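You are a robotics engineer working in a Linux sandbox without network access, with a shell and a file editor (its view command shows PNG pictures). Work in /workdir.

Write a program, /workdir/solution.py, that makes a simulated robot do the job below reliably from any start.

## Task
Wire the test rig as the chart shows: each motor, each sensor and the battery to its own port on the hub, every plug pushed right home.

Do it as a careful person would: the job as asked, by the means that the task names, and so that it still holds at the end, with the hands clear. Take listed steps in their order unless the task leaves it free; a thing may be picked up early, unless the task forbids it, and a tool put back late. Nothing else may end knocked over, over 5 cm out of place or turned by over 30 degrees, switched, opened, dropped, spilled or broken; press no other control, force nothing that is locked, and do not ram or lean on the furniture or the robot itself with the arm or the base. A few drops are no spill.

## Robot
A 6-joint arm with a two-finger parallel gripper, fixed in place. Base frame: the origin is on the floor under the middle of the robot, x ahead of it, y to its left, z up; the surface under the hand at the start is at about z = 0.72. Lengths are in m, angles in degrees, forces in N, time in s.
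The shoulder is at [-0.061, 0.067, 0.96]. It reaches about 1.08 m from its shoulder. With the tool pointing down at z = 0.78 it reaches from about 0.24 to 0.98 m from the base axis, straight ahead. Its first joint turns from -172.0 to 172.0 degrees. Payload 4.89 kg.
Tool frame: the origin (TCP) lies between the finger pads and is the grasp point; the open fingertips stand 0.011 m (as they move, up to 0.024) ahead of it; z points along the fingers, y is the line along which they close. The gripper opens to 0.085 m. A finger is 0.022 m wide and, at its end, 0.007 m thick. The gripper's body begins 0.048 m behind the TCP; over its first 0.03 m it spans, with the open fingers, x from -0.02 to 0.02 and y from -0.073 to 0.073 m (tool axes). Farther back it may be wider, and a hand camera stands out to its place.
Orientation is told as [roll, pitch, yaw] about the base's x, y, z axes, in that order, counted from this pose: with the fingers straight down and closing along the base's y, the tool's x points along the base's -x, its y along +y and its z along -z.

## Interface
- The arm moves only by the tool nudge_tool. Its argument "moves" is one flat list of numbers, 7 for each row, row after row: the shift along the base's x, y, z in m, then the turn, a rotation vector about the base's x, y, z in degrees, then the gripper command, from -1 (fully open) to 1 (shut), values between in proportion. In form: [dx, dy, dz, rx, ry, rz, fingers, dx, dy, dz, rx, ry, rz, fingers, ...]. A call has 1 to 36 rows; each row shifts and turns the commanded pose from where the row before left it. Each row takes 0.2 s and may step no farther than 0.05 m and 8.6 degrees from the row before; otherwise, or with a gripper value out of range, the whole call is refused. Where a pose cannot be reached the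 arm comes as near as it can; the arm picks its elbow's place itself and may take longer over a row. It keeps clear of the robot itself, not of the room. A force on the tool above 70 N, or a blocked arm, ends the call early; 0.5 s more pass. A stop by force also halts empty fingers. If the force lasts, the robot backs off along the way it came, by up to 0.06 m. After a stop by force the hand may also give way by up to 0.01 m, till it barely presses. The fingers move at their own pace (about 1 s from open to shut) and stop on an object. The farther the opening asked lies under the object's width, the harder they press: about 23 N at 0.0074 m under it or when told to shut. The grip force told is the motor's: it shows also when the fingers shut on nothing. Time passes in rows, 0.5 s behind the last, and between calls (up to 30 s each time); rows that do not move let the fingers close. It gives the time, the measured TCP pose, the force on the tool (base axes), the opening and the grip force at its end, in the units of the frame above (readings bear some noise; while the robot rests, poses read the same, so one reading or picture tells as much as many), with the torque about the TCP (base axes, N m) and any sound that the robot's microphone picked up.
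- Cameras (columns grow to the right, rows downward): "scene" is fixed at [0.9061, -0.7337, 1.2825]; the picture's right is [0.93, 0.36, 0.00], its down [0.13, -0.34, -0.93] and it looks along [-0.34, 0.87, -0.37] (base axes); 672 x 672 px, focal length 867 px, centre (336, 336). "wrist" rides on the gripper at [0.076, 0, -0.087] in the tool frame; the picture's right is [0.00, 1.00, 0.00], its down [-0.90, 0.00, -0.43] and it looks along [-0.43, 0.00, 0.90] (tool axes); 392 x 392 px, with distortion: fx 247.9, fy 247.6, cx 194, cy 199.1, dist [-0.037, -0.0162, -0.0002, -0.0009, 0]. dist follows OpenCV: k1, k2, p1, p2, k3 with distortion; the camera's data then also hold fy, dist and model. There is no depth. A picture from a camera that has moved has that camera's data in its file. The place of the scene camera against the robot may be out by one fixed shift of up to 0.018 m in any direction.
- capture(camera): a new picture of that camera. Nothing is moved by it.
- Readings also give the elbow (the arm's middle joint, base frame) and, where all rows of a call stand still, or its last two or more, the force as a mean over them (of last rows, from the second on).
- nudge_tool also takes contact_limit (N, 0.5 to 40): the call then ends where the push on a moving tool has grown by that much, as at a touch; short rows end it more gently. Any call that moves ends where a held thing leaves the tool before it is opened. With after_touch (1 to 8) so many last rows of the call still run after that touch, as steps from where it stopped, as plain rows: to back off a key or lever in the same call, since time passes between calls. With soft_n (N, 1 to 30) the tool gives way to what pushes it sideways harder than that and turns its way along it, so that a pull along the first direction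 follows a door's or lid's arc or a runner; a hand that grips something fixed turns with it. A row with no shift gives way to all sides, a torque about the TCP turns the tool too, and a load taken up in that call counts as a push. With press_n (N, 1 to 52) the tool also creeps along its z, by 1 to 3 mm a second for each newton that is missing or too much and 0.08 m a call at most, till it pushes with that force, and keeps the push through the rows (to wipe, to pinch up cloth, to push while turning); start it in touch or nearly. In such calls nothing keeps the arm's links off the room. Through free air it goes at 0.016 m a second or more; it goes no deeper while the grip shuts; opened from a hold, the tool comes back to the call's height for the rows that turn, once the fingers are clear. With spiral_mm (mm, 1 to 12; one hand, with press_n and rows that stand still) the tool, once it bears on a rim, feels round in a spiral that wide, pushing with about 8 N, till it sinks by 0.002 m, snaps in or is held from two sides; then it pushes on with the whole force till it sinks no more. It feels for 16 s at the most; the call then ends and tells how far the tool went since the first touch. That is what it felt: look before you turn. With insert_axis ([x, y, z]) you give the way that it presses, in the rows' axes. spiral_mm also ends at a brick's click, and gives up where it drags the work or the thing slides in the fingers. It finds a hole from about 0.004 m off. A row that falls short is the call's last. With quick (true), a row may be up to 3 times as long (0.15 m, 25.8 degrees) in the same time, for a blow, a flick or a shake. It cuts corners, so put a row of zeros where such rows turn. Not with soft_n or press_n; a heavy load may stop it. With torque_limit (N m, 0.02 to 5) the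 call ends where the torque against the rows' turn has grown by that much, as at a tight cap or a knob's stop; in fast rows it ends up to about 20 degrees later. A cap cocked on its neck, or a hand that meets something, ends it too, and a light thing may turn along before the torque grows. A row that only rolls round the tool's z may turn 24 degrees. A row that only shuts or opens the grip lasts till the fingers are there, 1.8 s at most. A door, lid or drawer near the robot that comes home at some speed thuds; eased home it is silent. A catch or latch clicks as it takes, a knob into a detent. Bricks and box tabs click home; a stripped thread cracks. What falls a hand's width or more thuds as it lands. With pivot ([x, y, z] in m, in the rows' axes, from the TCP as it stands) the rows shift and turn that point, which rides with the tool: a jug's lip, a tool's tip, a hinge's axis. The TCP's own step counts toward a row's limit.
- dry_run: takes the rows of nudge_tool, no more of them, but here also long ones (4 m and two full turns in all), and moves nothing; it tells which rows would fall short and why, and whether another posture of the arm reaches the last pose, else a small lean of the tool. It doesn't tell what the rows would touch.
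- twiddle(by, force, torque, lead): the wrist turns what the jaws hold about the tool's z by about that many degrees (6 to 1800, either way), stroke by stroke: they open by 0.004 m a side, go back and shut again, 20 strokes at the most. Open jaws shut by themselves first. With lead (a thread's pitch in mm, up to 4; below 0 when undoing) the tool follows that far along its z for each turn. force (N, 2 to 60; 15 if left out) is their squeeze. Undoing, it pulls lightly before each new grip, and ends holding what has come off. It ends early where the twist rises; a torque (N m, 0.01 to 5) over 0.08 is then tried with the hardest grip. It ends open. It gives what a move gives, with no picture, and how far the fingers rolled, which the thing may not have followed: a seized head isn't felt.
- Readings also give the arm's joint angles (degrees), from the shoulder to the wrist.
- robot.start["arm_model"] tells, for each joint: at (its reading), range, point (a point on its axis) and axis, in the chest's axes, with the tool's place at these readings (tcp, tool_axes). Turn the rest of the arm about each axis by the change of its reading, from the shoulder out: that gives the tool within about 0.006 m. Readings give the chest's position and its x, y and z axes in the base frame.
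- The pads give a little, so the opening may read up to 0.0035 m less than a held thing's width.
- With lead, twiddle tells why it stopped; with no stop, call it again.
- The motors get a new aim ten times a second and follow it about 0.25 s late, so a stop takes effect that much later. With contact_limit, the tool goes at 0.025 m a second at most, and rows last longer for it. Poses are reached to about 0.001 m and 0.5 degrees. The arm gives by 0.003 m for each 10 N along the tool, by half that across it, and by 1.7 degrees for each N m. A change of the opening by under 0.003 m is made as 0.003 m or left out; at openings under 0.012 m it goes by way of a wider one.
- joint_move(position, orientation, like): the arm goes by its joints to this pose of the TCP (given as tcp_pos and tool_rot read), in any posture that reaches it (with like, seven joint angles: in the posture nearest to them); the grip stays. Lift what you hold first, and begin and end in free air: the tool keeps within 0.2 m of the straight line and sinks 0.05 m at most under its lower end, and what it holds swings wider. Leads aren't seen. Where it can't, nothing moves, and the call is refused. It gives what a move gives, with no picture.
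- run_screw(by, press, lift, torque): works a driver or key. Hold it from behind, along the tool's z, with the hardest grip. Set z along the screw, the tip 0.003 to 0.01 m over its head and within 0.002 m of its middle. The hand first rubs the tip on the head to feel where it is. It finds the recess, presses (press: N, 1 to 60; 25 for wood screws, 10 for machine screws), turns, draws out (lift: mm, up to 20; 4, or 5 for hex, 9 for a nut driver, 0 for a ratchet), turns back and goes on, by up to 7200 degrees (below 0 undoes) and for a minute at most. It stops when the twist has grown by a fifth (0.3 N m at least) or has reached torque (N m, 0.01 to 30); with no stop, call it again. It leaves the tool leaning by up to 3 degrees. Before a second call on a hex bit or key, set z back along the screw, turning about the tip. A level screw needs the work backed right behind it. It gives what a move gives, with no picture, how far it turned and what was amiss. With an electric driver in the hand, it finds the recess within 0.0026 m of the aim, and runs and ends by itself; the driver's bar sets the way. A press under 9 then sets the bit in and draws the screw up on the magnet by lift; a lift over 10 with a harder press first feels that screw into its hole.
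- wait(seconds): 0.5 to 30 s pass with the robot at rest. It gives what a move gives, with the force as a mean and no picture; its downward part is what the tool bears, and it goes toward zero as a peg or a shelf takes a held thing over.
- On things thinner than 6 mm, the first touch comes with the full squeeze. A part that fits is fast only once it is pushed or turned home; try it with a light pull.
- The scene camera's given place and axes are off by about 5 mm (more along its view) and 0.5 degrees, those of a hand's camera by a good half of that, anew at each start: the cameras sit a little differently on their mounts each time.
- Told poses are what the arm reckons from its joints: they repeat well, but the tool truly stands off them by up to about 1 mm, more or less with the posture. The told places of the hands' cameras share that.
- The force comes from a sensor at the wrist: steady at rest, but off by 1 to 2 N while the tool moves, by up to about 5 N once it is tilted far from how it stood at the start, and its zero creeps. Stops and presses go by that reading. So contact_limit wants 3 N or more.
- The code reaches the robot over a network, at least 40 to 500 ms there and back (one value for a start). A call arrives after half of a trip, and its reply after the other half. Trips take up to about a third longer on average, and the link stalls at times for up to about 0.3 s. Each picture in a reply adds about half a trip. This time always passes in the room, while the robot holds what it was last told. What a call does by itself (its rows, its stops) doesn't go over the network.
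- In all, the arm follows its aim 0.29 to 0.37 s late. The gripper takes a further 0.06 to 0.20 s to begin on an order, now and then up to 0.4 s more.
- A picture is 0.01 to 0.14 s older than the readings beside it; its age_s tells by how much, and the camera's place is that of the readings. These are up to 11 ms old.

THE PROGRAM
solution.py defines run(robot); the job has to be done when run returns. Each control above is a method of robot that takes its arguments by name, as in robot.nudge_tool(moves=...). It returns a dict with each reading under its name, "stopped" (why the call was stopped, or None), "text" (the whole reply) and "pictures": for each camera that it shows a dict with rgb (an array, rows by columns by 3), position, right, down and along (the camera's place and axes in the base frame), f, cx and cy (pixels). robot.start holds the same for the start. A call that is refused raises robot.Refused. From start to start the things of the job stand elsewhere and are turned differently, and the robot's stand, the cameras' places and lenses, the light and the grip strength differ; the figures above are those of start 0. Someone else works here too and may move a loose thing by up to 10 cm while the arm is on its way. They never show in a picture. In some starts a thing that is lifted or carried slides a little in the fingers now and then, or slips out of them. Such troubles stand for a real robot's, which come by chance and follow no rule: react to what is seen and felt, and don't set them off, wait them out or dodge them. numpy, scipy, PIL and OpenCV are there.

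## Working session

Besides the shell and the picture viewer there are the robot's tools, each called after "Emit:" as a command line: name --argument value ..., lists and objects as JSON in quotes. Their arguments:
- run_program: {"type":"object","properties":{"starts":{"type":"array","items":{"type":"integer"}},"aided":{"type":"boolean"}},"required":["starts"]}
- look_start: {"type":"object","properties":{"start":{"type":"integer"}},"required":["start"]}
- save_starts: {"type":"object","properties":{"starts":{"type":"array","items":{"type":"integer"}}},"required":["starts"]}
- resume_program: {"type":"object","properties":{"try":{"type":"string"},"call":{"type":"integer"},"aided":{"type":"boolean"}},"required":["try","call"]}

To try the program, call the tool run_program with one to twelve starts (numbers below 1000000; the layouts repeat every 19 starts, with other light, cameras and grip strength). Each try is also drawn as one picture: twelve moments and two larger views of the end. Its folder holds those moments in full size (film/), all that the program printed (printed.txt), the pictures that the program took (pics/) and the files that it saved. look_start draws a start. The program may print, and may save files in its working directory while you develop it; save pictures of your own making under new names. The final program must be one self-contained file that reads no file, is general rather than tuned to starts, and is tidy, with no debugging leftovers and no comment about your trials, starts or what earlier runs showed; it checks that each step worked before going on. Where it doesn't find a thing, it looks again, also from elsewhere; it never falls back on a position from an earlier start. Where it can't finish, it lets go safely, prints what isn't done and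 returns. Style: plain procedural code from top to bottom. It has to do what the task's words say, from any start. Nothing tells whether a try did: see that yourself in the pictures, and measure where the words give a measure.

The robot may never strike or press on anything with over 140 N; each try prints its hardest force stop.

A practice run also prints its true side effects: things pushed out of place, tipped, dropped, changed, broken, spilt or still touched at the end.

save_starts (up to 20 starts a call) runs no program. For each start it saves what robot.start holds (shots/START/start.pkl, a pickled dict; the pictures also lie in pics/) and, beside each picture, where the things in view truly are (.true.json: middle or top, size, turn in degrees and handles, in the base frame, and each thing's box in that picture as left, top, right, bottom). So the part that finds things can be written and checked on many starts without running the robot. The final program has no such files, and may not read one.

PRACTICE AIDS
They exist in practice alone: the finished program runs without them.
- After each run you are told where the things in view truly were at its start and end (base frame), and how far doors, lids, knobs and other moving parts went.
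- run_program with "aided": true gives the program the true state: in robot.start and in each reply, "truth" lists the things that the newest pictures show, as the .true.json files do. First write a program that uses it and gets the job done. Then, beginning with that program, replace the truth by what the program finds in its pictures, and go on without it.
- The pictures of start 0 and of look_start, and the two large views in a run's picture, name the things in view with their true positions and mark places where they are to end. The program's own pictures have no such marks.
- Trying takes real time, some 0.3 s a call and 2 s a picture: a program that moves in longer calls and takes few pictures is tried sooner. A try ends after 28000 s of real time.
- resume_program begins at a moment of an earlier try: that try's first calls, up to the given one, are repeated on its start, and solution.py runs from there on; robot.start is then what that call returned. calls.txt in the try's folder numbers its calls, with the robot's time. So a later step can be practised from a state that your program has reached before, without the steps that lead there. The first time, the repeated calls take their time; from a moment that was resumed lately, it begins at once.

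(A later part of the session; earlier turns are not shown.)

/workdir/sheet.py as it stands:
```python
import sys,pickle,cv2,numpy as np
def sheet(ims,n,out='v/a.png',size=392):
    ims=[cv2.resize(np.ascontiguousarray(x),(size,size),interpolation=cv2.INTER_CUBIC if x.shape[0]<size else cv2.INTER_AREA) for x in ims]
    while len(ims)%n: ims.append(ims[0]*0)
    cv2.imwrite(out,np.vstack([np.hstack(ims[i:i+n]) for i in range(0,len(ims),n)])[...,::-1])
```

View /workdir/v/a.png

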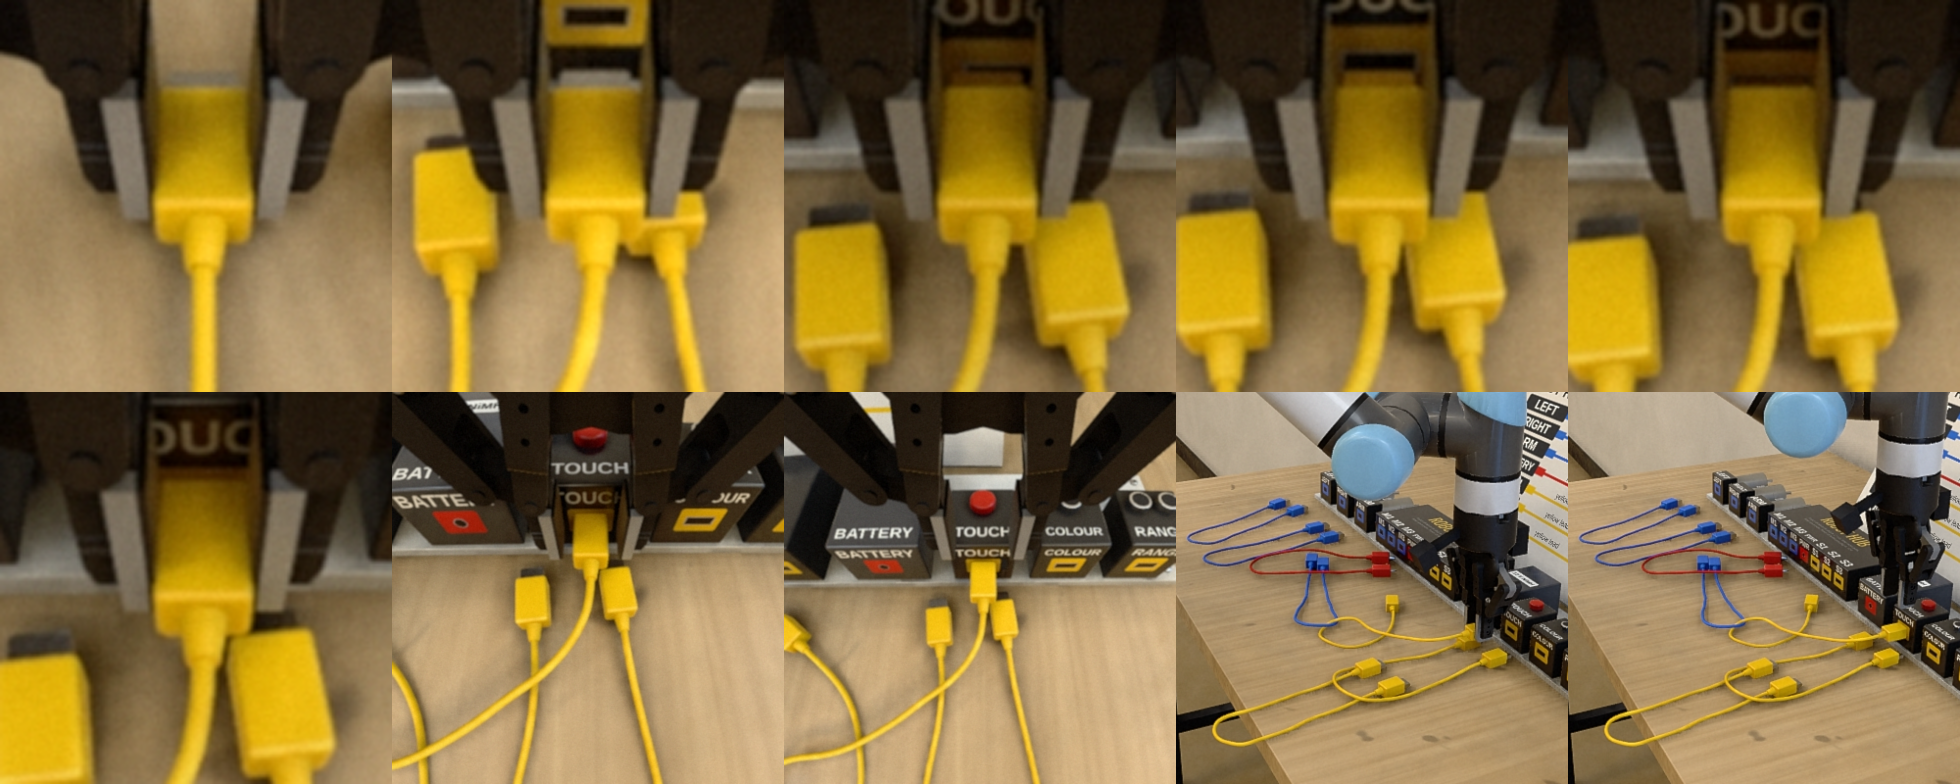

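```bash
cd /workdir; mkdir -p src; cat > src/p0_head.py <<'E'
"""Wire the test rig as its chart shows.

The hand camera is calibrated on the rig's ports and the chart is read. Then,
lead by lead, the loose plugs are found and their cables traced, and each plug
is picked up from above and pushed level into its port until it snaps home.

All planning is done in the rig's frame: the origin lies on the table under the
hub's PWR port, x points into the ports, y to the left and z up (m, degrees).
"""
import itertools

import cv2
import numpy as np
from scipy import ndimage
from scipy.optimize import least_squares, linear_sum_assignment
from scipy.spatial.transform import Rotation

BLUE, RED, YELLOW = 0, 1, 2
COLOUR_NAMES = ("blue", "red", "yellow")

# The rig's ports from left to right: place along the rig, colour.
PORTS = {
    "LEFT": (0.332, BLUE), "RIGHT": (0.257, BLUE), "ARM": (0.182, BLUE),
    "M1": (0.102, BLUE), "M2": (0.068, BLUE), "M3": (0.034, BLUE), "PWR": (0.0, RED),
    "S1": (-0.034, YELLOW), "S2": (-0.068, YELLOW), "S3": (-0.102, YELLOW),
    "BATTERY": (-0.185, RED), "TOUCH": (-0.260, YELLOW), "COLOUR": (-0.322, YELLOW), "RANGE": (-0.384, YELLOW),
}
DEVICES = ("LEFT", "RIGHT", "ARM", "BATTERY", "TOUCH", "COLOUR", "RANGE")
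TABLE_Z = 0.72
PORT_Z = 0.032
BEZEL = (0.026, 0.020)
HOLES = ((0.014, 0.010), (0.0066, 0.0066), (0.017, 0.007))

BODY = np.array([0.028, 0.018, 0.015])      # a plug's body: length, width, height
NOSE = (0.012, 0.009, 0.009)                # by colour
RELIEF = 0.009

FULL_OPEN = 0.085
TOOL_DOWN = np.diag([-1.0, 1.0, -1.0])


def turn(yaw=0.0, pitch=0.0, roll=0.0):
    return Rotation.from_euler("xyz", [roll, pitch, yaw], degrees=True).as_matrix()


def heading(yaw):
    return np.array([np.cos(np.radians(yaw)), np.sin(np.radians(yaw)), 0.0])


def wrap(angle):
    return (angle + 180.0) % 360.0 - 180.0


def port_place(name):
    return np.array([0.0, PORTS[name][0], PORT_Z])

E
cat > src/p1_motion.py <<'E'

# ---------------------------------------------------------------- moving the arm

def rig_frame(job):
    """The rig's origin and axes in the base frame."""
    return job["rig"][:3], turn(job["rig"][3])


def tool_pose(job):
    """The measured place and turn of the tool in the rig's frame."""
    origin, axes = rig_frame(job)
    roll, pitch, yaw = job["reply"]["tool_rot"]
    return (np.array(job["reply"]["tcp_pos"]) - origin) @ axes, axes.T @ turn(yaw, pitch, roll)


def tool_yaw(job):
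    """The tool's yaw in the rig's frame, counted on through half turns."""
    axes = tool_pose(job)[1]
    return job["yaw"] + wrap(np.degrees(np.arctan2(axes[1, 0], axes[0, 0])) - job["yaw"])


def tool_force(job):
    return np.array(job["reply"]["contact_force"]) @ rig_frame(job)[1]


def take_reply(job, reply, aim=None):
    """Keeps a reply and the commanded pose, which after a stop is the measured one."""
    job["reply"] = reply
    if aim is None or reply["stopped"]:
        roll, pitch, yaw = reply["tool_rot"]
        aim = np.array(reply["tcp_pos"]), turn(yaw, pitch, roll)
    job["aim"] = aim
    return not reply["stopped"]


def move(job, place, yaw=0.0, pitch=0.0, roll=0.0, width=None, step=0.04, rest=0, **options):
    """Moves in a straight line to a pose in the rig's frame; False if the arm was stopped."""
    origin, axes = rig_frame(job)
    if width is not None:
        job["width"] = width
    grip = float(np.clip(1.0 - 2.0 * job["width"] / FULL_OPEN, -1.0, 1.0))
    here, facing = job["aim"]
    there = origin + axes @ np.asarray(place, float)
    seen = axes.T @ facing
    start = np.array([tool_yaw(job), -np.degrees(np.arcsin(seen[2, 0])), np.degrees(np.arctan2(seen[2, 1], seen[2, 2]))])
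    start[0] += wrap(np.degrees(np.arctan2(seen[1, 0], seen[0, 0])) - start[0])
    change = np.array([yaw, pitch, roll]) - start
    count = int(max(1, np.ceil(np.linalg.norm(there - here) / step), np.ceil(np.abs(change).sum() / 8.0)))
    poses = [(here + (there - here) * i / count, axes @ turn(*(start + change * i / count)))
             for i in list(range(1, count + 1)) + [count] * rest]
    for first in range(0, len(poses), 36):
        rows = []
        for point, axes_next in poses[first:first + 36]:
            spin = Rotation.from_matrix(axes_next @ facing.T).as_rotvec(degrees=True)
            rows += [*(point - here), *spin, grip]
            here, facing = point, axes_next
        done = take_reply(job, job["robot"].nudge_tool(moves=[float(v) for v in rows], **options), (here, facing))
        job["yaw"] = start[0] + change[0] * min(1.0, (first + 36) / count)
        if not done:
            return False
    return True


def shift(job, by, width=None, step=0.02, rest=0, **options):
    """Shifts the commanded pose without turning it; False if the arm was stopped."""
    if width is not None:
        job["width"] = width
    grip = float(np.clip(1.0 - 2.0 * job["width"] / FULL_OPEN, -1.0, 1.0))
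    by = rig_frame(job)[1] @ np.asarray(by, float)
    count = int(np.clip(np.ceil(np.linalg.norm(by) / step), 1, 36 - rest))
    rows = [*(by / count), 0, 0, 0, grip] * count + [0, 0, 0, 0, 0, 0, grip] * rest
    reply = job["robot"].nudge_tool(moves=[float(v) for v in rows], **options)
    return take_reply(job, reply, (job["aim"][0] + by, job["aim"][1]))


def set_grip(job, width):
    shift(job, (0, 0, 0), width=width)
    return job["reply"]["gripper_width"]

E
cat > src/p2_camera.py <<'E'

# ---------------------------------------------------------------- pictures

def make_view(picture, on_hand, opening=FULL_OPEN):
    """A picture with how blue, red and yellow each pixel is (about 1 on a plug, 0 on wood)."""
    rgb = cv2.GaussianBlur(picture["rgb"].astype(np.float32), (0, 0), 0.6)
    red, green, blue = cv2.split(rgb)
    warmth = (green - blue) / (green + 15)
    flush = (red - green) / (red + 20)
    wood = (red > 45) & (warmth > 0.05) & (warmth < 0.55) & (flush > 0) & (flush < 0.33)
    wood_warmth = float(np.median(warmth[wood])) if wood.any() else 0.25
    wood_flush = float(np.median(flush[wood])) if wood.any() else 0.15
    ground = cv2.morphologyEx(cv2.GaussianBlur(warmth, (0, 0), 2), cv2.MORPH_OPEN, np.ones((75, 75), np.uint8))
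    ground = np.maximum(ground, wood_warmth)
    tints = [((blue - red) / (blue + 20) + 0.05) / 0.6,
             (flush - wood_flush) / (0.66 - wood_flush),
             (warmth - ground) / np.maximum(0.80 - ground, 0.25) * np.clip((0.48 - flush) / 0.12, 0, 1)]
    return dict(picture, smooth=rgb, tint=np.clip(np.dstack(tints), 0, 1.2).astype(np.float32),
                contrast=(blue - red, red - green, green - blue / (1 - 0.8 * wood_warmth)),
                on_hand=on_hand, opening=opening)


def look(job, camera="wrist"):
    picture = job["robot"].capture(camera=camera)["pictures"][camera]
    return make_view(picture, camera == "wrist", job["reply"]["gripper_width"])


def camera_pose(job, view):
    """A view's place and axes (right, down, along) in the rig's frame."""
    place = np.array(view["position"], float)
    axes = np.column_stack([view["right"], view["down"], view["along"]])
    if view["on_hand"]:
        place = place + axes @ job["mount"][:3]
        axes = axes @ Rotation.from_rotvec(job["mount"][3:]).as_matrix()
    origin, rig_axes = rig_frame(job)
    return (place - origin) @ rig_axes, rig_axes.T @ axes


def project(job, view, points):
    """Pixels of points in the rig's frame; far outside the picture for those out of sight."""
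    place, axes = camera_pose(job, view)
    local = (points - place) @ axes
    depth = np.maximum(local[..., 2], 1e-3)
    x, y = local[..., 0] / depth, local[..., 1] / depth
    k1, k2, p1, p2 = view.get("dist", (0, 0, 0, 0))[:4]
    r2 = np.minimum(x * x + y * y, 1.6)
    gain = 1 + k1 * r2 + k2 * r2 * r2
    x, y = x * gain + 2 * p1 * x * y + p2 * (r2 + 2 * x * x), y * gain + p1 * (r2 + 2 * y * y) + 2 * p2 * x * y
    pixels = np.stack([view["cx"] - 0.5 + view["f"] * x, view["cy"] - 0.5 + view.get("fy", view["f"]) * y], -1)
    return np.where(local[..., 2:] > 0.02, np.clip(pixels, -9999, 9999), -9999.0)


def point_at_height(job, view, pixel, height):
    place, axes = camera_pose(job, view)
    matrix = np.array([[view["f"], 0, view["cx"] - 0.5], [0, view.get("fy", view["f"]), view["cy"] - 0.5], [0, 0, 1]])
    flat = cv2.undistortPoints(np.array([[pixel]], float), matrix, np.array(view.get("dist", [0.0] * 5), float))
    ray = axes @ np.append(flat.ravel(), 1.0)
    return place + ray * (height - place[2]) / min(ray[2], -1e-3)


def sample(image, pixels):
    """Bilinear samples of an image at an array of pixels; 0 outside."""
    flat = pixels.reshape(-1, 2).astype(np.float32)
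    rows = -(-len(flat) // 1024)
    grid = np.zeros((rows * 1024, 2), np.float32)
    grid[:len(flat)] = flat
    values = cv2.remap(image, grid.reshape(rows, 1024, 2), None, cv2.INTER_LINEAR)
    return values.reshape(rows * 1024, -1)[:len(flat)].reshape(pixels.shape[:-1] + image.shape[2:])


def in_sight(view, pixels):
    """Which pixels lie in the picture and are not hidden by the gripper."""
    rows, columns = view["rgb"].shape[:2]
    u, v = pixels[..., 0], pixels[..., 1]
    inside = (u > 1) & (u < columns - 2) & (v > 1) & (v < rows - 2)
    if not view["on_hand"]:
        return inside
    gap = view["f"] * view["opening"] / 2 / 0.145 - 8
    tips = view["cy"] + 12 + 16 * (view["opening"] / FULL_OPEN) ** 2
    return inside & ((v < tips) | ((np.abs(u - view["cx"]) < gap) & (v < rows - 60)))

E
cat > src/p3_rig.py <<'E'

# ---------------------------------------------------------------- finding the rig

def spot_rig(job, view):
    """Looks for the row of ports, tried on every red patch; gives a score and the rig's pose."""
    base = dict(job, rig=np.array([0.0, 0.0, TABLE_Z, 0.0]))
    places = np.array([port_place(name) for name in PORTS])
    colours = np.repeat([colour for _, colour in PORTS.values()], 4)
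    rims = (places[:, None] + [[0, 0.0105, 0], [0, -0.0105, 0], [0, 0, 0.007], [0, 0, -0.007]]).reshape(-1, 3)
    casing = (places[:, None] + [[0, 0.017, 0], [0, -0.017, 0], [0, 0, -0.017]]).reshape(-1, 3)
    bright = view["smooth"].max(2)
    dark = np.clip(1.6 - 2 * bright / np.median(bright), 0, 1).astype(np.float32)
    tint = cv2.GaussianBlur(np.minimum(view["tint"], 0.6) / 0.6, (0, 0), 1.0)
    count, _, stats, centres = cv2.connectedComponentsWithStats((view["tint"][..., RED] > 0.45).astype(np.uint8))
    patches = sorted((i for i in range(1, count) if 8 < stats[i, 4] < 2500), key=lambda i: -stats[i, 4])[:25]
    yaws = np.arange(-180.0, 180.0, 0.75)
    turns = Rotation.from_euler("z", yaws[:, None], degrees=True).as_matrix()
    eye = camera_pose(base, view)[0]
    best = (0.0, None)
    rises = (0.0,) if view["on_hand"] else (-0.024, -0.012, 0.0, 0.012, 0.024)
    for patch, name, rise in itertools.product(patches, ("PWR", "BATTERY"), rises):
        anchor = point_at_height(base, view, centres[patch], PORT_Z + rise)
        if np.linalg.norm(anchor[:2]) > 1.3:
            continue
        on_rims, on_casing = (project(base, view, anchor + np.einsum("aij,pj->api", turns, points - port_place(name)))
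                              for points in (rims, casing))
        lit = sample(tint, on_rims)[:, np.arange(len(rims)), colours].reshape(len(yaws), -1, 4).mean(2)
        framed = sample(dark, on_casing).reshape(len(yaws), -1, 3).mean(2)
        scores = (lit * framed).sum(1) * (turns[:, :, 0] @ (anchor - eye) > 0)
        i = int(scores.argmax())
        if scores[i] > best[0]:
            origin = anchor - turns[i] @ port_place(name)
            best = (float(scores[i]), np.array([origin[0], origin[1], TABLE_Z, yaws[i]]))
    return best


def match_port(job, view, name, reach):
    """The pixel of a port's middle, sought within reach of where it is expected, or None."""
    centre, colour, cell = port_place(name), PORTS[name][1], 0.00025
    ray = centre - camera_pose(job, view)[0]
    corners = project(job, view, centre + [[0, y, z] for y in (-0.015, 0.015) for z in (-0.012, 0.012)])
    if np.linalg.norm(ray) > 0.36 or ray[0] < 0.38 * np.linalg.norm(ray) or not in_sight(view, corners).all():
        return None
    half, slack = 56, int(reach / cell)
    z, y = np.mgrid[-half - slack:half + slack + 1, -half - slack:half + slack + 1] * cell
    patch = sample(view["contrast"][colour], project(job, view, centre + np.stack([0 * y, y, z], -1)))
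    z, y = np.abs(np.mgrid[-half:half + 1, -half:half + 1] * cell)
    ring = (y < BEZEL[0] / 2) & (z < BEZEL[1] / 2) & ~((y < HOLES[colour][0] / 2) & (z < HOLES[colour][1] / 2))
    match = cv2.matchTemplate(patch, cv2.GaussianBlur(ring.astype(np.float32), (0, 0), 4), cv2.TM_CCOEFF_NORMED)
    _, score, _, (column, row) = cv2.minMaxLoc(match)
    if score < 0.8 or not (0 < column < 2 * slack and 0 < row < 2 * slack):
        return None
    offset = [index - slack + (a - c) / (2 * min(a - 2 * b + c, -1e-9))
              for index, (a, b, c) in ((column, match[row, column - 1:column + 2]), (row, match[row - 1:row + 2, column]))]
    return project(job, view, centre + np.array([0, *offset]) * cell)


def adjust_rig(job, views, reach):
    """Fits the rig's pose and the hand camera's mount to the ports seen; gives their number and the misfit."""
    found = []
    for view in views:
        pixels = {name: match_port(job, view, name, reach) for name in PORTS}
        names = [name for name in PORTS if pixels[name] is not None]
        if names:
            found.append((view, np.array([port_place(name) for name in names]), np.array([pixels[name] for name in names])))
    if not found:
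        return 0, np.inf

    def misfit(values):
        trial = dict(job, rig=values[:4], mount=values[4:])
        errors = [(project(trial, view, places) - pixels).ravel() for view, places, pixels in found]
        expected = np.append(values[4:] / [0.004, 0.004, 0.007, 0.007, 0.007, 0.007], (values[2] - TABLE_Z) / 0.004)
        return np.concatenate(errors + [0.4 * expected])

    fit = least_squares(misfit, np.append(job["rig"], job["mount"]), loss="soft_l1", f_scale=0.5,
                        x_scale=[0.001] * 3 + [0.1] + [0.001] * 6)
    job["rig"], job["mount"] = fit.x[:4], fit.x[4:]
    return sum(len(places) for _, places, _ in found), float(np.median(np.abs(fit.fun)))


def find_rig(job):
    """Finds the rig roughly, from the first pictures or else by looking round with the hand."""
    views = [make_view(picture, camera == "wrist") for camera, picture in job["robot"].start["pictures"].items()]
    bearing = np.degrees(np.arctan2(job["aim"][0][1], job["aim"][0][0]))
    for swing in (0, 35, 70, -35, -70, -105, 105):
        score, pose = max((spot_rig(job, view) for view in views), key=lambda found: found[0])
        if score > 2.0:
            job["rig"], job["yaw"] = pose, job["yaw"] + job["rig"][3] - pose[3]
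            move(job, (-0.2, 0.0, 0.30), width=FULL_OPEN)
            move(job, (-0.14, 0.0, 0.20), pitch=-20, rest=1)
            view = look(job)
            score, pose = spot_rig(job, view)
            if score > 2.0:
                job["rig"], job["yaw"] = pose, job["yaw"] + wrap(job["rig"][3] - pose[3])
                if adjust_rig(job, [view], 0.012)[0] >= 4:
                    return [view]
            move(job, (-0.2, 0.0, 0.32))
        job["rig"], job["yaw"] = np.array([0.0, 0.0, TABLE_Z, 0.0]), job["yaw"] + job["rig"][3]
        way = float(np.clip(bearing + swing, -150, 150))
        move(job, 0.42 * heading(way) + [0, 0, 0.36], yaw=way, pitch=-15, width=FULL_OPEN, rest=1)
        views = [look(job), look(job, "scene")]
    return []


def calibrate(job, views):
    """Looks at the ports from many sides, which fixes both the rig's pose and the camera's mount."""
    for y in (0.0, 0.24, -0.26):
        for aside, height, yaw, pitch in ((0.04, 0.125, -35, -15), (0.0, 0.13, 0, -28), (-0.04, 0.125, 35, -15)):
            move(job, (-0.075, y + aside, height), yaw, pitch, rest=1)
            views.append(look(job))
        adjust_rig(job, views, 0.008)
    for y in (-0.35, -0.225, -0.068, 0.068, 0.22, 0.30):
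        move(job, (-0.06, y, 0.09), rest=1)
        views.append(look(job))
    count, misfit = adjust_rig(job, views, 0.004)
    return count >= 25 and misfit < 0.6

E
cat > src/dbg_tail.py <<'E'


_run = run
def run(robot):
    import pickle, traceback, zlib, time
    log = [("start", {}, dict(robot.start))]
    class Rec:
        start = robot.start
        Refused = robot.Refused
        def __getattr__(self, name):
            def f(**k):
                r = getattr(robot, name)(**k)
                log.append((name, k, dict(r)))
                return r
            return f
    t0 = time.time()
    try:
        _run(Rec())
    finally:
        pickle.dump(log, open("log.pkl", "wb"))
        print("real", round(time.time() - t0), "cpu", round(time.process_time()))
E
cat > src/x_collect.py <<'E'
def run(robot):
    job = dict(robot=robot, rig=np.array([0.0, 0.0, TABLE_Z, 0.0]), mount=np.zeros(6), width=FULL_OPEN, yaw=robot.start["tool_rot"][2])
    take_reply(job, robot.start)
    views = find_rig(job)
    ok = calibrate(job, views)
    print(ok, adjust_rig(job, views, 0.004), job['rig'].round(4), (job['mount'][:3]*1000).round(1), np.degrees(job['mount'][3:]).round(2))
    import pickle; pickle.dump((job['rig'], job['mount']), open('cal.pkl', 'wb'))
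    move(job, (-0.07, 0.0, 0.235), pitch=-58, rest=1); look(job)
    move(job, (-0.0, -0.0, 0.17), pitch=-15, rest=1); look(job)
    ys = [0.36, 0.18, 0, -0.2, -0.4]
    for x in (-0.08, -0.24):
        for y in ys:
            move(job, (x, y, 0.19), rest=1); look(job)
        ys = ys[::-1]
E
cat > a5.py <<'E'
import pickle,time
for f in ('p0_head','p1_motion','p2_camera','p3_rig'): exec(open(f'src/{f}.py').read())
for i in range(19):
    d=pickle.load(open(f'shots/{i}/start.pkl','rb'));job=dict(mount=np.zeros(6));t=time.time()
    o=[spot_rig(job,make_view(d['pictures'][c],c=='wrist')) for c in ('scene','wrist')]
    print(i,[(round(s,1),None if p is None else p[[0,1,3]].round(3).tolist()) for s,p in o],round(time.time()-t,1))
E
python3 a5.py
```

```text
0 [(11.2, [0.593, 0.417, 45.0]), (6.1, [0.591, 0.415, 45.75])] 2.3
1 [(11.8, [0.817, -0.201, -0.75]), (6.7, [0.813, -0.183, -0.75])] 0.9
2 [(11.6, [0.721, 0.451, 45.0]), (8.7, [0.7, 0.453, 45.0])] 1.2
3 [(12.7, [0.675, 0.492, 45.0]), (8.8, [0.667, 0.481, 45.0])] 0.7
4 [(9.2, [0.66, 0.474, 45.0]), (2.0, [0.666, 0.482, 44.25])] 1.6
5 [(12.5, [0.713, 0.523, 45.0]), (10.7, [0.703, 0.519, 45.0])] 0.9
6 [(10.1, [0.699, 0.526, 45.0]), (8.5, [0.703, 0.518, 45.0])] 1.0
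7 [(13.0, [0.74, 0.399, 44.25]), (0.0, None)] 0.9
8 [(12.6, [0.672, 0.557, 45.0]), (2.7, [0.671, 0.544, 46.5])] 1.0
9 [(11.6, [0.706, 0.538, 45.0]), (7.4, [0.696, 0.515, 45.0])] 0.9
10 [(10.3, [0.659, 0.564, 45.75]), (1.2, [0.91, 0.433, -9.0])] 1.0
11 [(13.2, [0.656, 0.553, 45.75]), (0.8, [0.549, 0.414, 12.75])] 0.8
12 [(13.2, [0.61, 0.49, 45.75]), (0.9, [0.835, 0.355, -39.0])] 0.7
13 [(13.0, [0.642, 0.6, 45.0]), (2.2, [0.633, 0.574, 47.25])] 2.0
14 [(12.6, [0.547, 0.459, 45.0]), (9.8, [0.561, 0.448, 45.0])] 1.2
15 [(13.6, [0.697, 0.525, 45.0]), (1.1, [0.947, 0.393, -12.0])] 0.6
16 [(7.7, [0.668, 0.345, 45.0]), (7.9, [0.669, 0.341, 45.0])] 1.2
17 [(13.5, [0.641, 0.594, 45.0]), (5.8, [0.647, 0.593, 43.5])] 1.2
18 [(7.1, [0.622, 0.428, 45.75]), (0.0, None)] 1.3
```

```bash
cd /workdir; sed -i 's/score > 2.0/score > 3.0/' src/p3_rig.py; cat src/p0_head.py src/p1_motion.py src/p2_camera.py src/p3_rig.py src/x_collect.py src/dbg_tail.py > solution.py
```

```text
(no output)
```

Emit:
run_program --starts '[0,1,2,4,9,12,13,15]' --aided true

```text
start 0: the program ran to its end; ended at 77 s after 57 calls; force stops 0; side effects: none; picture: runs/006_start0/film.png
truly, at the start (base frame, m): blue lead middle [0.256, 0.481, 0.723]; blue plug middle [0.284, 0.605, 0.727], turned -24.0 degrees; blue plug middle [0.33, 0.585, 0.727], turned -24.0 degrees; blue lead middle [0.336, 0.407, 0.723]; blue plug middle [0.394, 0.52, 0.727], turned -39.0 degrees; blue plug middle [0.433, 0.488, 0.727], turned -39.0 degrees; blue lead middle [0.379, 0.288, 0.725]; blue plug middle [0.435, 0.407, 0.727], turned -36.0 degrees; blue plug middle [0.469, 0.371, 0.727], turned -39.0 degrees; red lead middle [0.433, 0.375, 0.728]; red plug middle [0.539, 0.438, 0.727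], turned -72.0 degrees; red plug middle [0.555, 0.391, 0.727], turned -71.0 degrees; yellow lead middle [0.44, 0.232, 0.724]; yellow plug middle [0.533, 0.314, 0.727], turned -60.0 degrees; yellow plug middle [0.559, 0.272, 0.727], turned -61.0 degrees; yellow lead middle [0.668, 0.118, 0.725]
truly, at the end (base frame, m): blue lead middle [0.256, 0.481, 0.723]; blue plug middle [0.284, 0.605, 0.727], turned -24.0 degrees; blue plug middle [0.33, 0.585, 0.727], turned -24.0 degrees; blue lead middle [0.336, 0.407, 0.723]; blue plug middle [0.394, 0.52, 0.727], turned -39.0 degrees; blue plug middle [0.433, 0.488, 0.727], turned -39.0 degrees; blue lead middle [0.379, 0.288, 0.725]; blue plug middle [0.435, 0.407, 0.727], turned -36.0 degrees; blue plug middle [0.469, 0.371, 0.727], turned -39.0 degrees; red lead middle [0.433, 0.375, 0.728]; red plug middle [0.539, 0.438, 0.727], turned -72.0 degrees; red plug middle [0.555, 0.391, 0.727], turned -71.0 degrees; yellow lead middle [0.44, 0.232, 0.724]; yellow plug middle [0.533, 0.314, 0.727], turned -60.0 degrees; yellow plug middle [0.559, 0.272, 0.727], turned -61.0 degrees; yellow lead middle [0.668, 0.118, 0.725]
True (54, 0.07522062651926831) [ 0.596   0.4134  0.7209 45.0821] [ 0.8 -0.4 -8.1] [ 0.   -0.13  0.1 ]
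real 89 cpu 9

start 1: the program ran to its end; ended at 80 s after 57 calls; force stops 0; side effects: none; picture: runs/006_start1/film.png
truly, at the start (base frame, m): blue lead middle [0.516, 0.11, 0.723]; blue plug middle [0.643, 0.121, 0.728], turned -97.0 degrees; blue plug middle [0.637, 0.071, 0.727], turned -97.0 degrees; blue lead middle [0.668, 0.101, 0.723]; blue plug middle [0.787, 0.058, 0.727], turned -121.0 degrees; blue plug middle [0.762, 0.015, 0.727], turned -121.0 degrees; blue lead middle [0.6, -0.067, 0.723]; blue plug middle [0.726, -0.049, 0.727], turned -93.0 degrees; blue plug middle [0.723, -0.099, 0.727], turned -93.0 degrees; red lead middle [0.573, -0.24, 0.723]; red plug middle [0.673, -0.163, 0.727], turned -64.0 degrees; red plug middle [0.695, -0.208, 0.727], turned -64.0 degrees; yellow lead middle [0.614, -0.337, 0.725]; yellow plug middle [0.718, -0.271, 0.727], turned -68.0 degrees; yellow plug middle [0.739, -0.315, 0.727], turned -72.0 degrees; yellow lead middle [0.599, -0.385, 0.723]
truly, at the end (base frame, m): blue lead middle [0.516, 0.11, 0.723]; blue plug middle [0.643, 0.121, 0.728], turned -97.0 degrees; blue plug middle [0.637, 0.071, 0.727], turned -97.0 degrees; blue lead middle [0.668, 0.101, 0.723]; blue plug middle [0.787, 0.058, 0.727], turned -121.0 degrees; blue plug middle [0.762, 0.015, 0.727], turned -121.0 degrees; blue lead middle [0.6, -0.067, 0.723]; blue plug middle [0.726, -0.049, 0.727], turned -93.0 degrees; blue plug middle [0.723, -0.099, 0.727], turned -93.0 degrees; red lead middle [0.573, -0.24, 0.723]; red plug middle [0.673, -0.163, 0.727], turned -64.0 degrees; red plug middle [0.695, -0.208, 0.727], turned -64.0 degrees; yellow lead middle [0.614, -0.337, 0.725]; yellow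 plug middle [0.718, -0.271, 0.727], turned -68.0 degrees; yellow plug middle [0.739, -0.315, 0.727], turned -72.0 degrees; yellow lead middle [0.599, -0.385, 0.723]
True (53, 0.07728552267286659) [ 0.8133 -0.1795  0.7204  0.0048] [-0.5 -2.4 -5.9] [-0.07  0.27 -0.18]
real 84 cpu 10

start 2: the program ran to its end; ended at 85 s after 57 calls; force stops 0; side effects: none; picture: runs/006_start2/film.png
truly, at the start (base frame, m): blue lead middle [0.322, 0.619, 0.723]; blue plug middle [0.434, 0.679, 0.727], turned -73.0 degrees; blue plug middle [0.448, 0.631, 0.727], turned -73.0 degrees; blue lead middle [0.384, 0.342, 0.724]; blue plug middle [0.482, 0.422, 0.727], turned -62.0 degrees; blue plug middle [0.506, 0.378, 0.727], turned -62.0 degrees; blue lead middle [0.467, 0.366, 0.723]; blue plug middle [0.566, 0.446, 0.727], turned -62.0 degrees; blue plug middle [0.589, 0.401, 0.727], turned -62.0 degrees; red lead middle [0.594, 0.325, 0.723]; red plug middle [0.665, 0.429, 0.727], turned -46.0 degrees; red plug middle [0.7, 0.392, 0.727], turned -46.0 degrees; yellow lead middle [0.669, 0.183, 0.724]; yellow plug middle [0.706, 0.311, 0.727], turned -22.0 degrees; yellow plug middle [0.742, 0.272, 0.727], turned -20.0 degrees; yellow lead middle [0.729, 0.149, 0.724]
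truly, at the end (base frame, m): blue lead middle [0.322, 0.619, 0.723]; blue plug middle [0.434, 0.679, 0.727], turned -73.0 degrees; blue plug middle [0.448, 0.631, 0.727], turned -73.0 degrees; blue lead middle [0.384, 0.342, 0.724]; blue plug middle [0.482, 0.422, 0.727], turned -62.0 degrees; blue plug middle [0.506, 0.378, 0.727], turned -62.0 degrees; blue lead middle [0.467, 0.366, 0.723]; blue plug middle [0.566, 0.446, 0.727], turned -62.0 degrees; blue plug middle [0.589, 0.401, 0.727], turned -62.0 degrees; red lead middle [0.594, 0.325, 0.723]; red plug middle [0.665, 0.429, 0.727], turned -46.0 degrees; red plug middle [0.7, 0.392, 0.727], turned -46.0 degrees; yellow lead middle [0.669, 0.183, 0.724]; yellow plug middle [0.706, 0.311, 0.727], turned -22.0 degrees; yellow plug middle [0.742, 0.272, 0.727], turned -20.0 degrees; yellow lead middle [0.729, 0.149, 0.724]
True (52, 0.08232421475491947) [ 0.7026  0.4486  0.721  45.0064] [-0.7 -0.5 -1.3] [-0.16 -0.18 -0.01]
real 91 cpu 10

start 4: the program ran to its end; ended at 72 s after 57 calls; force stops 0; side effects: none; picture: runs/006_start4/film.png
truly, at the start (base frame, m): blue lead middle [0.276, 0.462, 0.723]; blue plug middle [0.317, 0.582, 0.727], turned -31.0 degrees; blue plug middle [0.36, 0.556, 0.727], turned -31.0 degrees; blue lead middle [0.431, 0.492, 0.723]; blue plug middle [0.467, 0.603, 0.727], turned -12.0 degrees; blue plug middle [0.516, 0.592, 0.727], turned -12.0 degrees; blue lead middle [0.432, 0.408, 0.723]; blue plug middle [0.502, 0.514, 0.727], turned -45.0 degrees; blue plug middle [0.538, 0.479, 0.727], turned -45.0 degrees; red lead middle [0.625, 0.333, 0.723]; red plug middle [0.632, 0.466, 0.727], turned -11.0 degrees; red plug middle [0.676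, 0.439, 0.727], turned -13.0 degrees; yellow lead middle [0.645, 0.209, 0.724]; yellow plug middle [0.64, 0.334, 0.728], turned -10.0 degrees; yellow plug middle [0.689, 0.325, 0.727], turned -9.0 degrees; yellow lead middle [0.595, 0.199, 0.726]
truly, at the end (base frame, m): blue lead middle [0.276, 0.462, 0.723]; blue plug middle [0.317, 0.582, 0.727], turned -31.0 degrees; blue plug middle [0.36, 0.556, 0.727], turned -31.0 degrees; blue lead middle [0.431, 0.492, 0.723]; blue plug middle [0.467, 0.603, 0.727], turned -12.0 degrees; blue plug middle [0.516, 0.592, 0.727], turned -12.0 degrees; blue lead middle [0.432, 0.408, 0.723]; blue plug middle [0.502, 0.514, 0.727], turned -45.0 degrees; blue plug middle [0.538, 0.479, 0.727], turned -45.0 degrees; red lead middle [0.625, 0.333, 0.723]; red plug middle [0.632, 0.466, 0.727], turned -11.0 degrees; red plug middle [0.676, 0.439, 0.727], turned -13.0 degrees; yellow lead middle [0.645, 0.209, 0.724]; yellow plug middle [0.64, 0.334, 0.728], turned -10.0 degrees; yellow plug middle [0.689, 0.325, 0.727], turned -9.0 degrees; yellow lead middle [0.595, 0.199, 0.726]
True (53, 0.09079982698541757) [ 0.667   0.4833  0.7199 44.9839] [1.1 0.9 3.1] [-0.18  0.29 -0.  ]
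real 86 cpu 9

start 9: the program ran to its end; ended at 79 s after 57 calls; force stops 0; side effects: none; picture: runs/006_start9/film.png
truly, at the start (base frame, m): blue lead middle [0.263, 0.581, 0.724]; blue plug middle [0.379, 0.632, 0.727], turned -78.0 degrees; blue plug middle [0.39, 0.583, 0.728], turned -78.0 degrees; blue lead middle [0.38, 0.573, 0.723]; blue plug middle [0.499, 0.619, 0.727], turned -80.0 degrees; blue plug middle [0.507, 0.57, 0.727], turned -80.0 degrees; blue lead middle [0.438, 0.459, 0.723]; blue plug middle [0.547, 0.526, 0.727], turned -59.0 degrees; blue plug middle [0.552, 0.498, 0.727], turned -60.0 degrees; red lead middle [0.554, 0.427, 0.723]; red plug middle [0.657, 0.499, 0.727], turned -65.0 degrees; red plug middle [0.678, 0.453, 0.727], turned -68.0 degrees; yellow lead middle [0.658, 0.224, 0.723]; yellow plug middle [0.679, 0.347, 0.727], turned -21.0 degrees; yellow plug middle [0.726, 0.329, 0.727], turned -21.0 degrees; yellow lead middle [0.679, 0.324, 0.728]
truly, at the end (base frame, m): blue lead middle [0.263, 0.581, 0.724]; blue plug middle [0.379, 0.632, 0.727], turned -78.0 degrees; blue plug middle [0.39, 0.583, 0.728], turned -78.0 degrees; blue lead middle [0.38, 0.573, 0.723]; blue plug middle [0.499, 0.619, 0.727], turned -80.0 degrees; blue plug middle [0.507, 0.57, 0.727], turned -80.0 degrees; blue lead middle [0.438, 0.459, 0.723]; blue plug middle [0.547, 0.526, 0.727], turned -59.0 degrees; blue plug middle [0.552, 0.498, 0.727], turned -60.0 degrees; red lead middle [0.554, 0.427, 0.723]; red plug middle [0.657, 0.499, 0.727], turned -65.0 degrees; red plug middle [0.678, 0.453, 0.727], turned -68.0 degrees; yellow lead middle [0.658, 0.224, 0.723]; yellow plug middle [0.679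, 0.347, 0.727], turned -21.0 degrees; yellow plug middle [0.726, 0.329, 0.727], turned -21.0 degrees; yellow lead middle [0.679, 0.324, 0.728]
True (53, 0.08719164252306655) [ 0.7033  0.5187  0.7201 44.9703] [2.3 2.6 5. ] [-0.35  0.15  0.13]
real 85 cpu 10

start 12: the program ran to its end; ended at 84 s after 57 calls; force stops 0; side effects: none; picture: runs/006_start12/film.png
truly, at the start (base frame, m): blue lead middle [0.267, 0.54, 0.724]; blue plug middle [0.284, 0.672, 0.727], turned -19.0 degrees; blue plug middle [0.326, 0.645, 0.727], turned -14.0 degrees; blue lead middle [0.247, 0.497, 0.724]; blue plug middle [0.359, 0.557, 0.728], turned -74.0 degrees; blue plug middle [0.372, 0.51, 0.727], turned -77.0 degrees; blue lead middle [0.356, 0.385, 0.723]; blue plug middle [0.422, 0.493, 0.727], turned -43.0 degrees; blue plug middle [0.459, 0.459, 0.727], turned -43.0 degrees; red lead middle [0.433, 0.313, 0.723]; red plug middle [0.489, 0.425, 0.727], turned -38.0 degrees; red plug middle [0.529, 0.394, 0.727], turned -38.0 degrees; yellow lead middle [0.556, 0.223, 0.723]; yellow plug middle [0.587, 0.342, 0.727], turned -22.0 degrees; yellow plug middle [0.633, 0.323, 0.727], turned -22.0 degrees; yellow lead middle [0.57, 0.097, 0.723]
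truly, at the end (base frame, m): blue lead middle [0.267, 0.54, 0.724]; blue plug middle [0.284, 0.672, 0.727], turned -19.0 degrees; blue plug middle [0.326, 0.645, 0.727], turned -14.0 degrees; blue lead middle [0.247, 0.497, 0.724]; blue plug middle [0.359, 0.557, 0.728], turned -74.0 degrees; blue plug middle [0.372, 0.51, 0.727], turned -77.0 degrees; blue lead middle [0.356, 0.385, 0.723]; blue plug middle [0.422, 0.493, 0.727], turned -43.0 degrees; blue plug middle [0.459, 0.459, 0.727], turned -43.0 degrees; red lead middle [0.433, 0.313, 0.723]; red plug middle [0.489, 0.425, 0.727], turned -38.0 degrees; red plug middle [0.529, 0.394, 0.727], turned -38.0 degrees; yellow lead middle [0.556, 0.223, 0.723]; yellow plug middle [0.587, 0.342, 0.727], turned -22.0 degrees; yellow plug middle [0.633, 0.323, 0.727], turned -22.0 degrees; yellow lead middle [0.57, 0.097, 0.723]
True (51, 0.0854557504147806) [ 0.5967  0.4842  0.7208 45.0125] [-2.2 -0.2  2.8] [0.31 0.   0.06]
real 89 cpu 8

start 13: the program ran to its end; ended at 75 s after 57 calls; force stops 0; side effects: none; picture: runs/006_start13/film.png
truly, at the start (base frame, m): blue lead middle [0.278, 0.625, 0.723]; blue plug middle [0.342, 0.735, 0.727], turned -41.0 degrees; blue plug middle [0.379, 0.702, 0.727], turned -41.0 degrees; blue lead middle [0.345, 0.515, 0.725]; blue plug middle [0.387, 0.633, 0.728], turned -27.0 degrees; blue plug middle [0.417, 0.618, 0.727], turned -26.0 degrees; blue lead middle [0.401, 0.585, 0.723]; blue plug middle [0.468, 0.692, 0.727], turned -44.0 degrees; blue plug middle [0.505, 0.658, 0.727], turned -43.0 degrees; red lead middle [0.476, 0.419, 0.723]; red plug middle [0.547, 0.522, 0.727], turned -46.0 degrees; red plug middle [0.582, 0.486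, 0.727], turned -46.0 degrees; yellow lead middle [0.546, 0.336, 0.723]; yellow plug middle [0.603, 0.448, 0.727], turned -38.0 degrees; yellow plug middle [0.642, 0.417, 0.727], turned -38.0 degrees; yellow lead middle [0.593, 0.276, 0.723]
truly, at the end (base frame, m): blue lead middle [0.278, 0.625, 0.723]; blue plug middle [0.342, 0.735, 0.727], turned -41.0 degrees; blue plug middle [0.379, 0.702, 0.727], turned -41.0 degrees; blue lead middle [0.345, 0.515, 0.725]; blue plug middle [0.387, 0.633, 0.728], turned -27.0 degrees; blue plug middle [0.417, 0.618, 0.727], turned -26.0 degrees; blue lead middle [0.401, 0.585, 0.723]; blue plug middle [0.468, 0.692, 0.727], turned -44.0 degrees; blue plug middle [0.505, 0.658, 0.727], turned -43.0 degrees; red lead middle [0.476, 0.419, 0.723]; red plug middle [0.547, 0.522, 0.727], turned -46.0 degrees; red plug middle [0.582, 0.486, 0.727], turned -46.0 degrees; yellow lead middle [0.546, 0.336, 0.723]; yellow plug middle [0.603, 0.448, 0.727], turned -38.0 degrees; yellow plug middle [0.642, 0.417, 0.727], turned -38.0 degrees; yellow lead middle [0.593, 0.276, 0.723]
True (50, 0.10913959623803748) [ 0.6335  0.5892  0.7211 44.9561] [0.1 3.1 2.7] [-0.03  0.04  0.15]
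real 82 cpu 11

start 15: the program ran to its end; ended at 75 s after 57 calls; force stops 0; side effects: none; picture: runs/006_start15/film.png
truly, at the start (base frame, m): blue lead middle [0.368, 0.555, 0.723]; blue plug middle [0.417, 0.672, 0.727], turned -34.0 degrees; blue plug middle [0.459, 0.644, 0.727], turned -34.0 degrees; blue lead middle [0.434, 0.51, 0.723]; blue plug middle [0.505, 0.615, 0.727], turned -46.0 degrees; blue plug middle [0.54, 0.58, 0.727], turned -46.0 degrees; blue lead middle [0.524, 0.439, 0.723]; blue plug middle [0.586, 0.548, 0.727], turned -37.0 degrees; blue plug middle [0.625, 0.519, 0.727], turned -43.0 degrees; red lead middle [0.582, 0.389, 0.723]; red plug middle [0.667, 0.481, 0.727], turned -56.0 degrees; red plug middle [0.697, 0.441, 0.727], turned -54.0 degrees; yellow lead middle [0.685, 0.328, 0.723]; yellow plug middle [0.754, 0.432, 0.727], turned -45.0 degrees; yellow plug middle [0.79, 0.397, 0.727], turned -45.0 degrees; yellow lead middle [0.635, 0.209, 0.723]
truly, at the end (base frame, m): blue lead middle [0.368, 0.555, 0.723]; blue plug middle [0.417, 0.672, 0.727], turned -34.0 degrees; blue plug middle [0.459, 0.644, 0.727], turned -34.0 degrees; blue lead middle [0.434, 0.51, 0.723]; blue plug middle [0.505, 0.615, 0.727], turned -46.0 degrees; blue plug middle [0.54, 0.58, 0.727], turned -46.0 degrees; blue lead middle [0.524, 0.439, 0.723]; blue plug middle [0.586, 0.548, 0.727], turned -37.0 degrees; blue plug middle [0.625, 0.519, 0.727], turned -43.0 degrees; red lead middle [0.582, 0.389, 0.723]; red plug middle [0.667, 0.481, 0.727], turned -56.0 degrees; red plug middle [0.697, 0.441, 0.727], turned -54.0 degrees; yellow lead middle [0.685, 0.328, 0.723]; yellow plug middle [0.754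, 0.432, 0.727], turned -45.0 degrees; yellow plug middle [0.79, 0.397, 0.727], turned -45.0 degrees; yellow lead middle [0.635, 0.209, 0.723]
True (53, 0.09993583794383198) [ 0.7029  0.5193  0.7212 45.0453] [ 0.8 -1.3  0.2] [ 0.09 -0.11 -0.03]
real 85 cpu 9
```

```bash
cd /workdir; for d in $(ls -d runs/* | tail -8); do echo $d $(cat $d/printed.txt) $(ls $d/*.pkl); done
```

```text
runs/006_start0 True (54, 0.07522062651926831) [ 0.596 0.4134 0.7209 45.0821] [ 0.8 -0.4 -8.1] [ 0. -0.13 0.1 ] real 89 cpu 9 runs/006_start0/cal.pkl runs/006_start0/log.pkl
runs/006_start1 True (53, 0.07728552267286659) [ 0.8133 -0.1795 0.7204 0.0048] [-0.5 -2.4 -5.9] [-0.07 0.27 -0.18] real 84 cpu 10 runs/006_start1/cal.pkl runs/006_start1/log.pkl
runs/006_start12 True (51, 0.0854557504147806) [ 0.5967 0.4842 0.7208 45.0125] [-2.2 -0.2 2.8] [0.31 0. 0.06] real 89 cpu 8 runs/006_start12/cal.pkl runs/006_start12/log.pkl
runs/006_start13 True (50, 0.10913959623803748) [ 0.6335 0.5892 0.7211 44.9561] [0.1 3.1 2.7] [-0.03 0.04 0.15] real 82 cpu 11 runs/006_start13/cal.pkl runs/006_start13/log.pkl
runs/006_start15 True (53, 0.09993583794383198) [ 0.7029 0.5193 0.7212 45.0453] [ 0.8 -1.3 0.2] [ 0.09 -0.11 -0.03] real 85 cpu 9 runs/006_start15/cal.pkl runs/006_start15/log.pkl
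runs/006_start2 True (52, 0.08232421475491947) [ 0.7026 0.4486 0.721 45.0064] [-0.7 -0.5 -1.3] [-0.16 -0.18 -0.01] real 91 cpu 10 runs/006_start2/cal.pkl runs/006_start2/log.pkl
runs/006_start4 True (53, 0.09079982698541757) [ 0.667 0.4833 0.7199 44.9839] [1.1 0.9 3.1] [-0.18 0.29 -0. ] real 86 cpu 9 runs/006_start4/cal.pkl runs/006_start4/log.pkl
runs/006_start9 True (53, 0.08719164252306655) [ 0.7033 0.5187 0.7201 44.9703] [2.3 2.6 5. ] [-0.35 0.15 0.13] real 85 cpu 10 runs/006_start9/cal.pkl runs/006_start9/log.pkl
```

```bash
cd /workdir; cat > src/p4_map.py <<'E'

# ---------------------------------------------------------------- the map of the leads

MAP_CORNER = np.array([0.0, 0.56])      # x and y of the first cell; rows run to -x, columns to -y
MAP_SHAPE = (460, 1180)
CELL = 0.001
LEVELS = (0.002, 0.007, 0.013, 0.019, 0.025, 0.032)


def to_cell(points):
    """Map pixels (column, row) of points in the rig's frame."""
    return ((MAP_CORNER - np.asarray(points)[..., :2]) / CELL)[..., ::-1]


def build_map(job, views):
    """Seen from above: how surely each colour is there, and at what height the views agree on it."""
    rows, columns = np.mgrid[:MAP_SHAPE[0]:4, :MAP_SHAPE[1]:4] + 1.5
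    flat = np.dstack([MAP_CORNER[0] - rows * CELL, MAP_CORNER[1] - columns * CELL, 0 * rows])
    tint, height = np.zeros((2, *MAP_SHAPE, 3), np.float32)
    for level in LEVELS:
        total, weakest = np.zeros((*MAP_SHAPE, 3), np.float32), np.full((*MAP_SHAPE, 3), 2.0, np.float32)
        weights, witnesses = np.zeros((2, *MAP_SHAPE), np.float32)
        for view in views:
            points = flat + [0, 0, level]
            ray = points - camera_pose(job, view)[0]
            steep = (-ray[..., 2] / np.linalg.norm(ray, axis=2)).astype(np.float32)
            pixels = cv2.resize(project(job, view, points).astype(np.float32), MAP_SHAPE[::-1])
            steep = cv2.resize(steep, MAP_SHAPE[::-1])
            seen = in_sight(view, pixels) & (steep > 0.62)
            values = cv2.remap(view["tint"], pixels, None, cv2.INTER_LINEAR)
            weight = seen * steep ** 6
            total += values * weight[..., None]
            weights += weight
            witnesses += seen
            np.minimum(weakest, values + 2.0 * ~seen[..., None], out=weakest)
        agreed = np.minimum(total / np.maximum(weights, 1e-6)[..., None], 1.5 * weakest + 0.08)
        if level > LEVELS[0]:
            agreed *= (witnesses >= 2)[..., None] * np.float32(1 - 4 * level)
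        height[agreed > tint] = level
        tint = np.maximum(tint, agreed)
    return tint, height

E
cat > off.py <<'E'
import pickle,time,glob,sys,os
for f in sorted(glob.glob('/workdir/src/p[0-9]*.py')): exec(compile(open(f).read(),f,'exec'))
np.set_printoptions(precision=4,suppress=True,linewidth=200)
from sheet import sheet
def load(d):
    L=pickle.load(open(d+'/log.pkl','rb'));rig,mount=pickle.load(open(d+'/cal.pkl','rb'))
    job=dict(rig=rig,mount=mount,yaw=0);V=[];w=0.085
    for n,k,r in L:
        if 'gripper_width' in r: w=r['gripper_width']
        if n=='capture' and k['camera']=='wrist': V.append((r['pictures']['wrist'],w))
    return job,V,L
def show_map(t):
    t=np.clip(t,0,1);im=np.full(t.shape,40.,np.float32)
    for c,rgb in enumerate(((70,130,255),(255,40,40),(255,230,0))): im=im*(1-t[...,c:c+1])+t[...,c:c+1]*np.array(rgb)
    return im.astype(np.uint8)
E
cat > a6.py <<'E'
exec(open('off.py').read())
o=[];ch=[]
for s in (0,1,2,4,9,12,13,15):
    job,V,L=load(f'runs/006_start{s}');t0=time.time()
    t,h=build_map(job,[make_view(p,True,w) for p,w in V[-10:]]);o.append(show_map(t)[:400,90:1090]);print(time.time()-t0)
    ch+=[np.rot90(V[-12][0]['rgb'],2)]
cv2.imwrite('v/a.png',np.vstack([np.hstack(o[i:i+2]) for i in (0,2,4,6)])[...,::-1])
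sheet(ch,4,'v/b.png')
E
python3 a6.py
```

```text
3.9564011096954346
3.9673259258270264
3.196157693862915
3.49786639213562
3.469707489013672
3.6253485679626465
3.895984649658203
3.520723819732666
```

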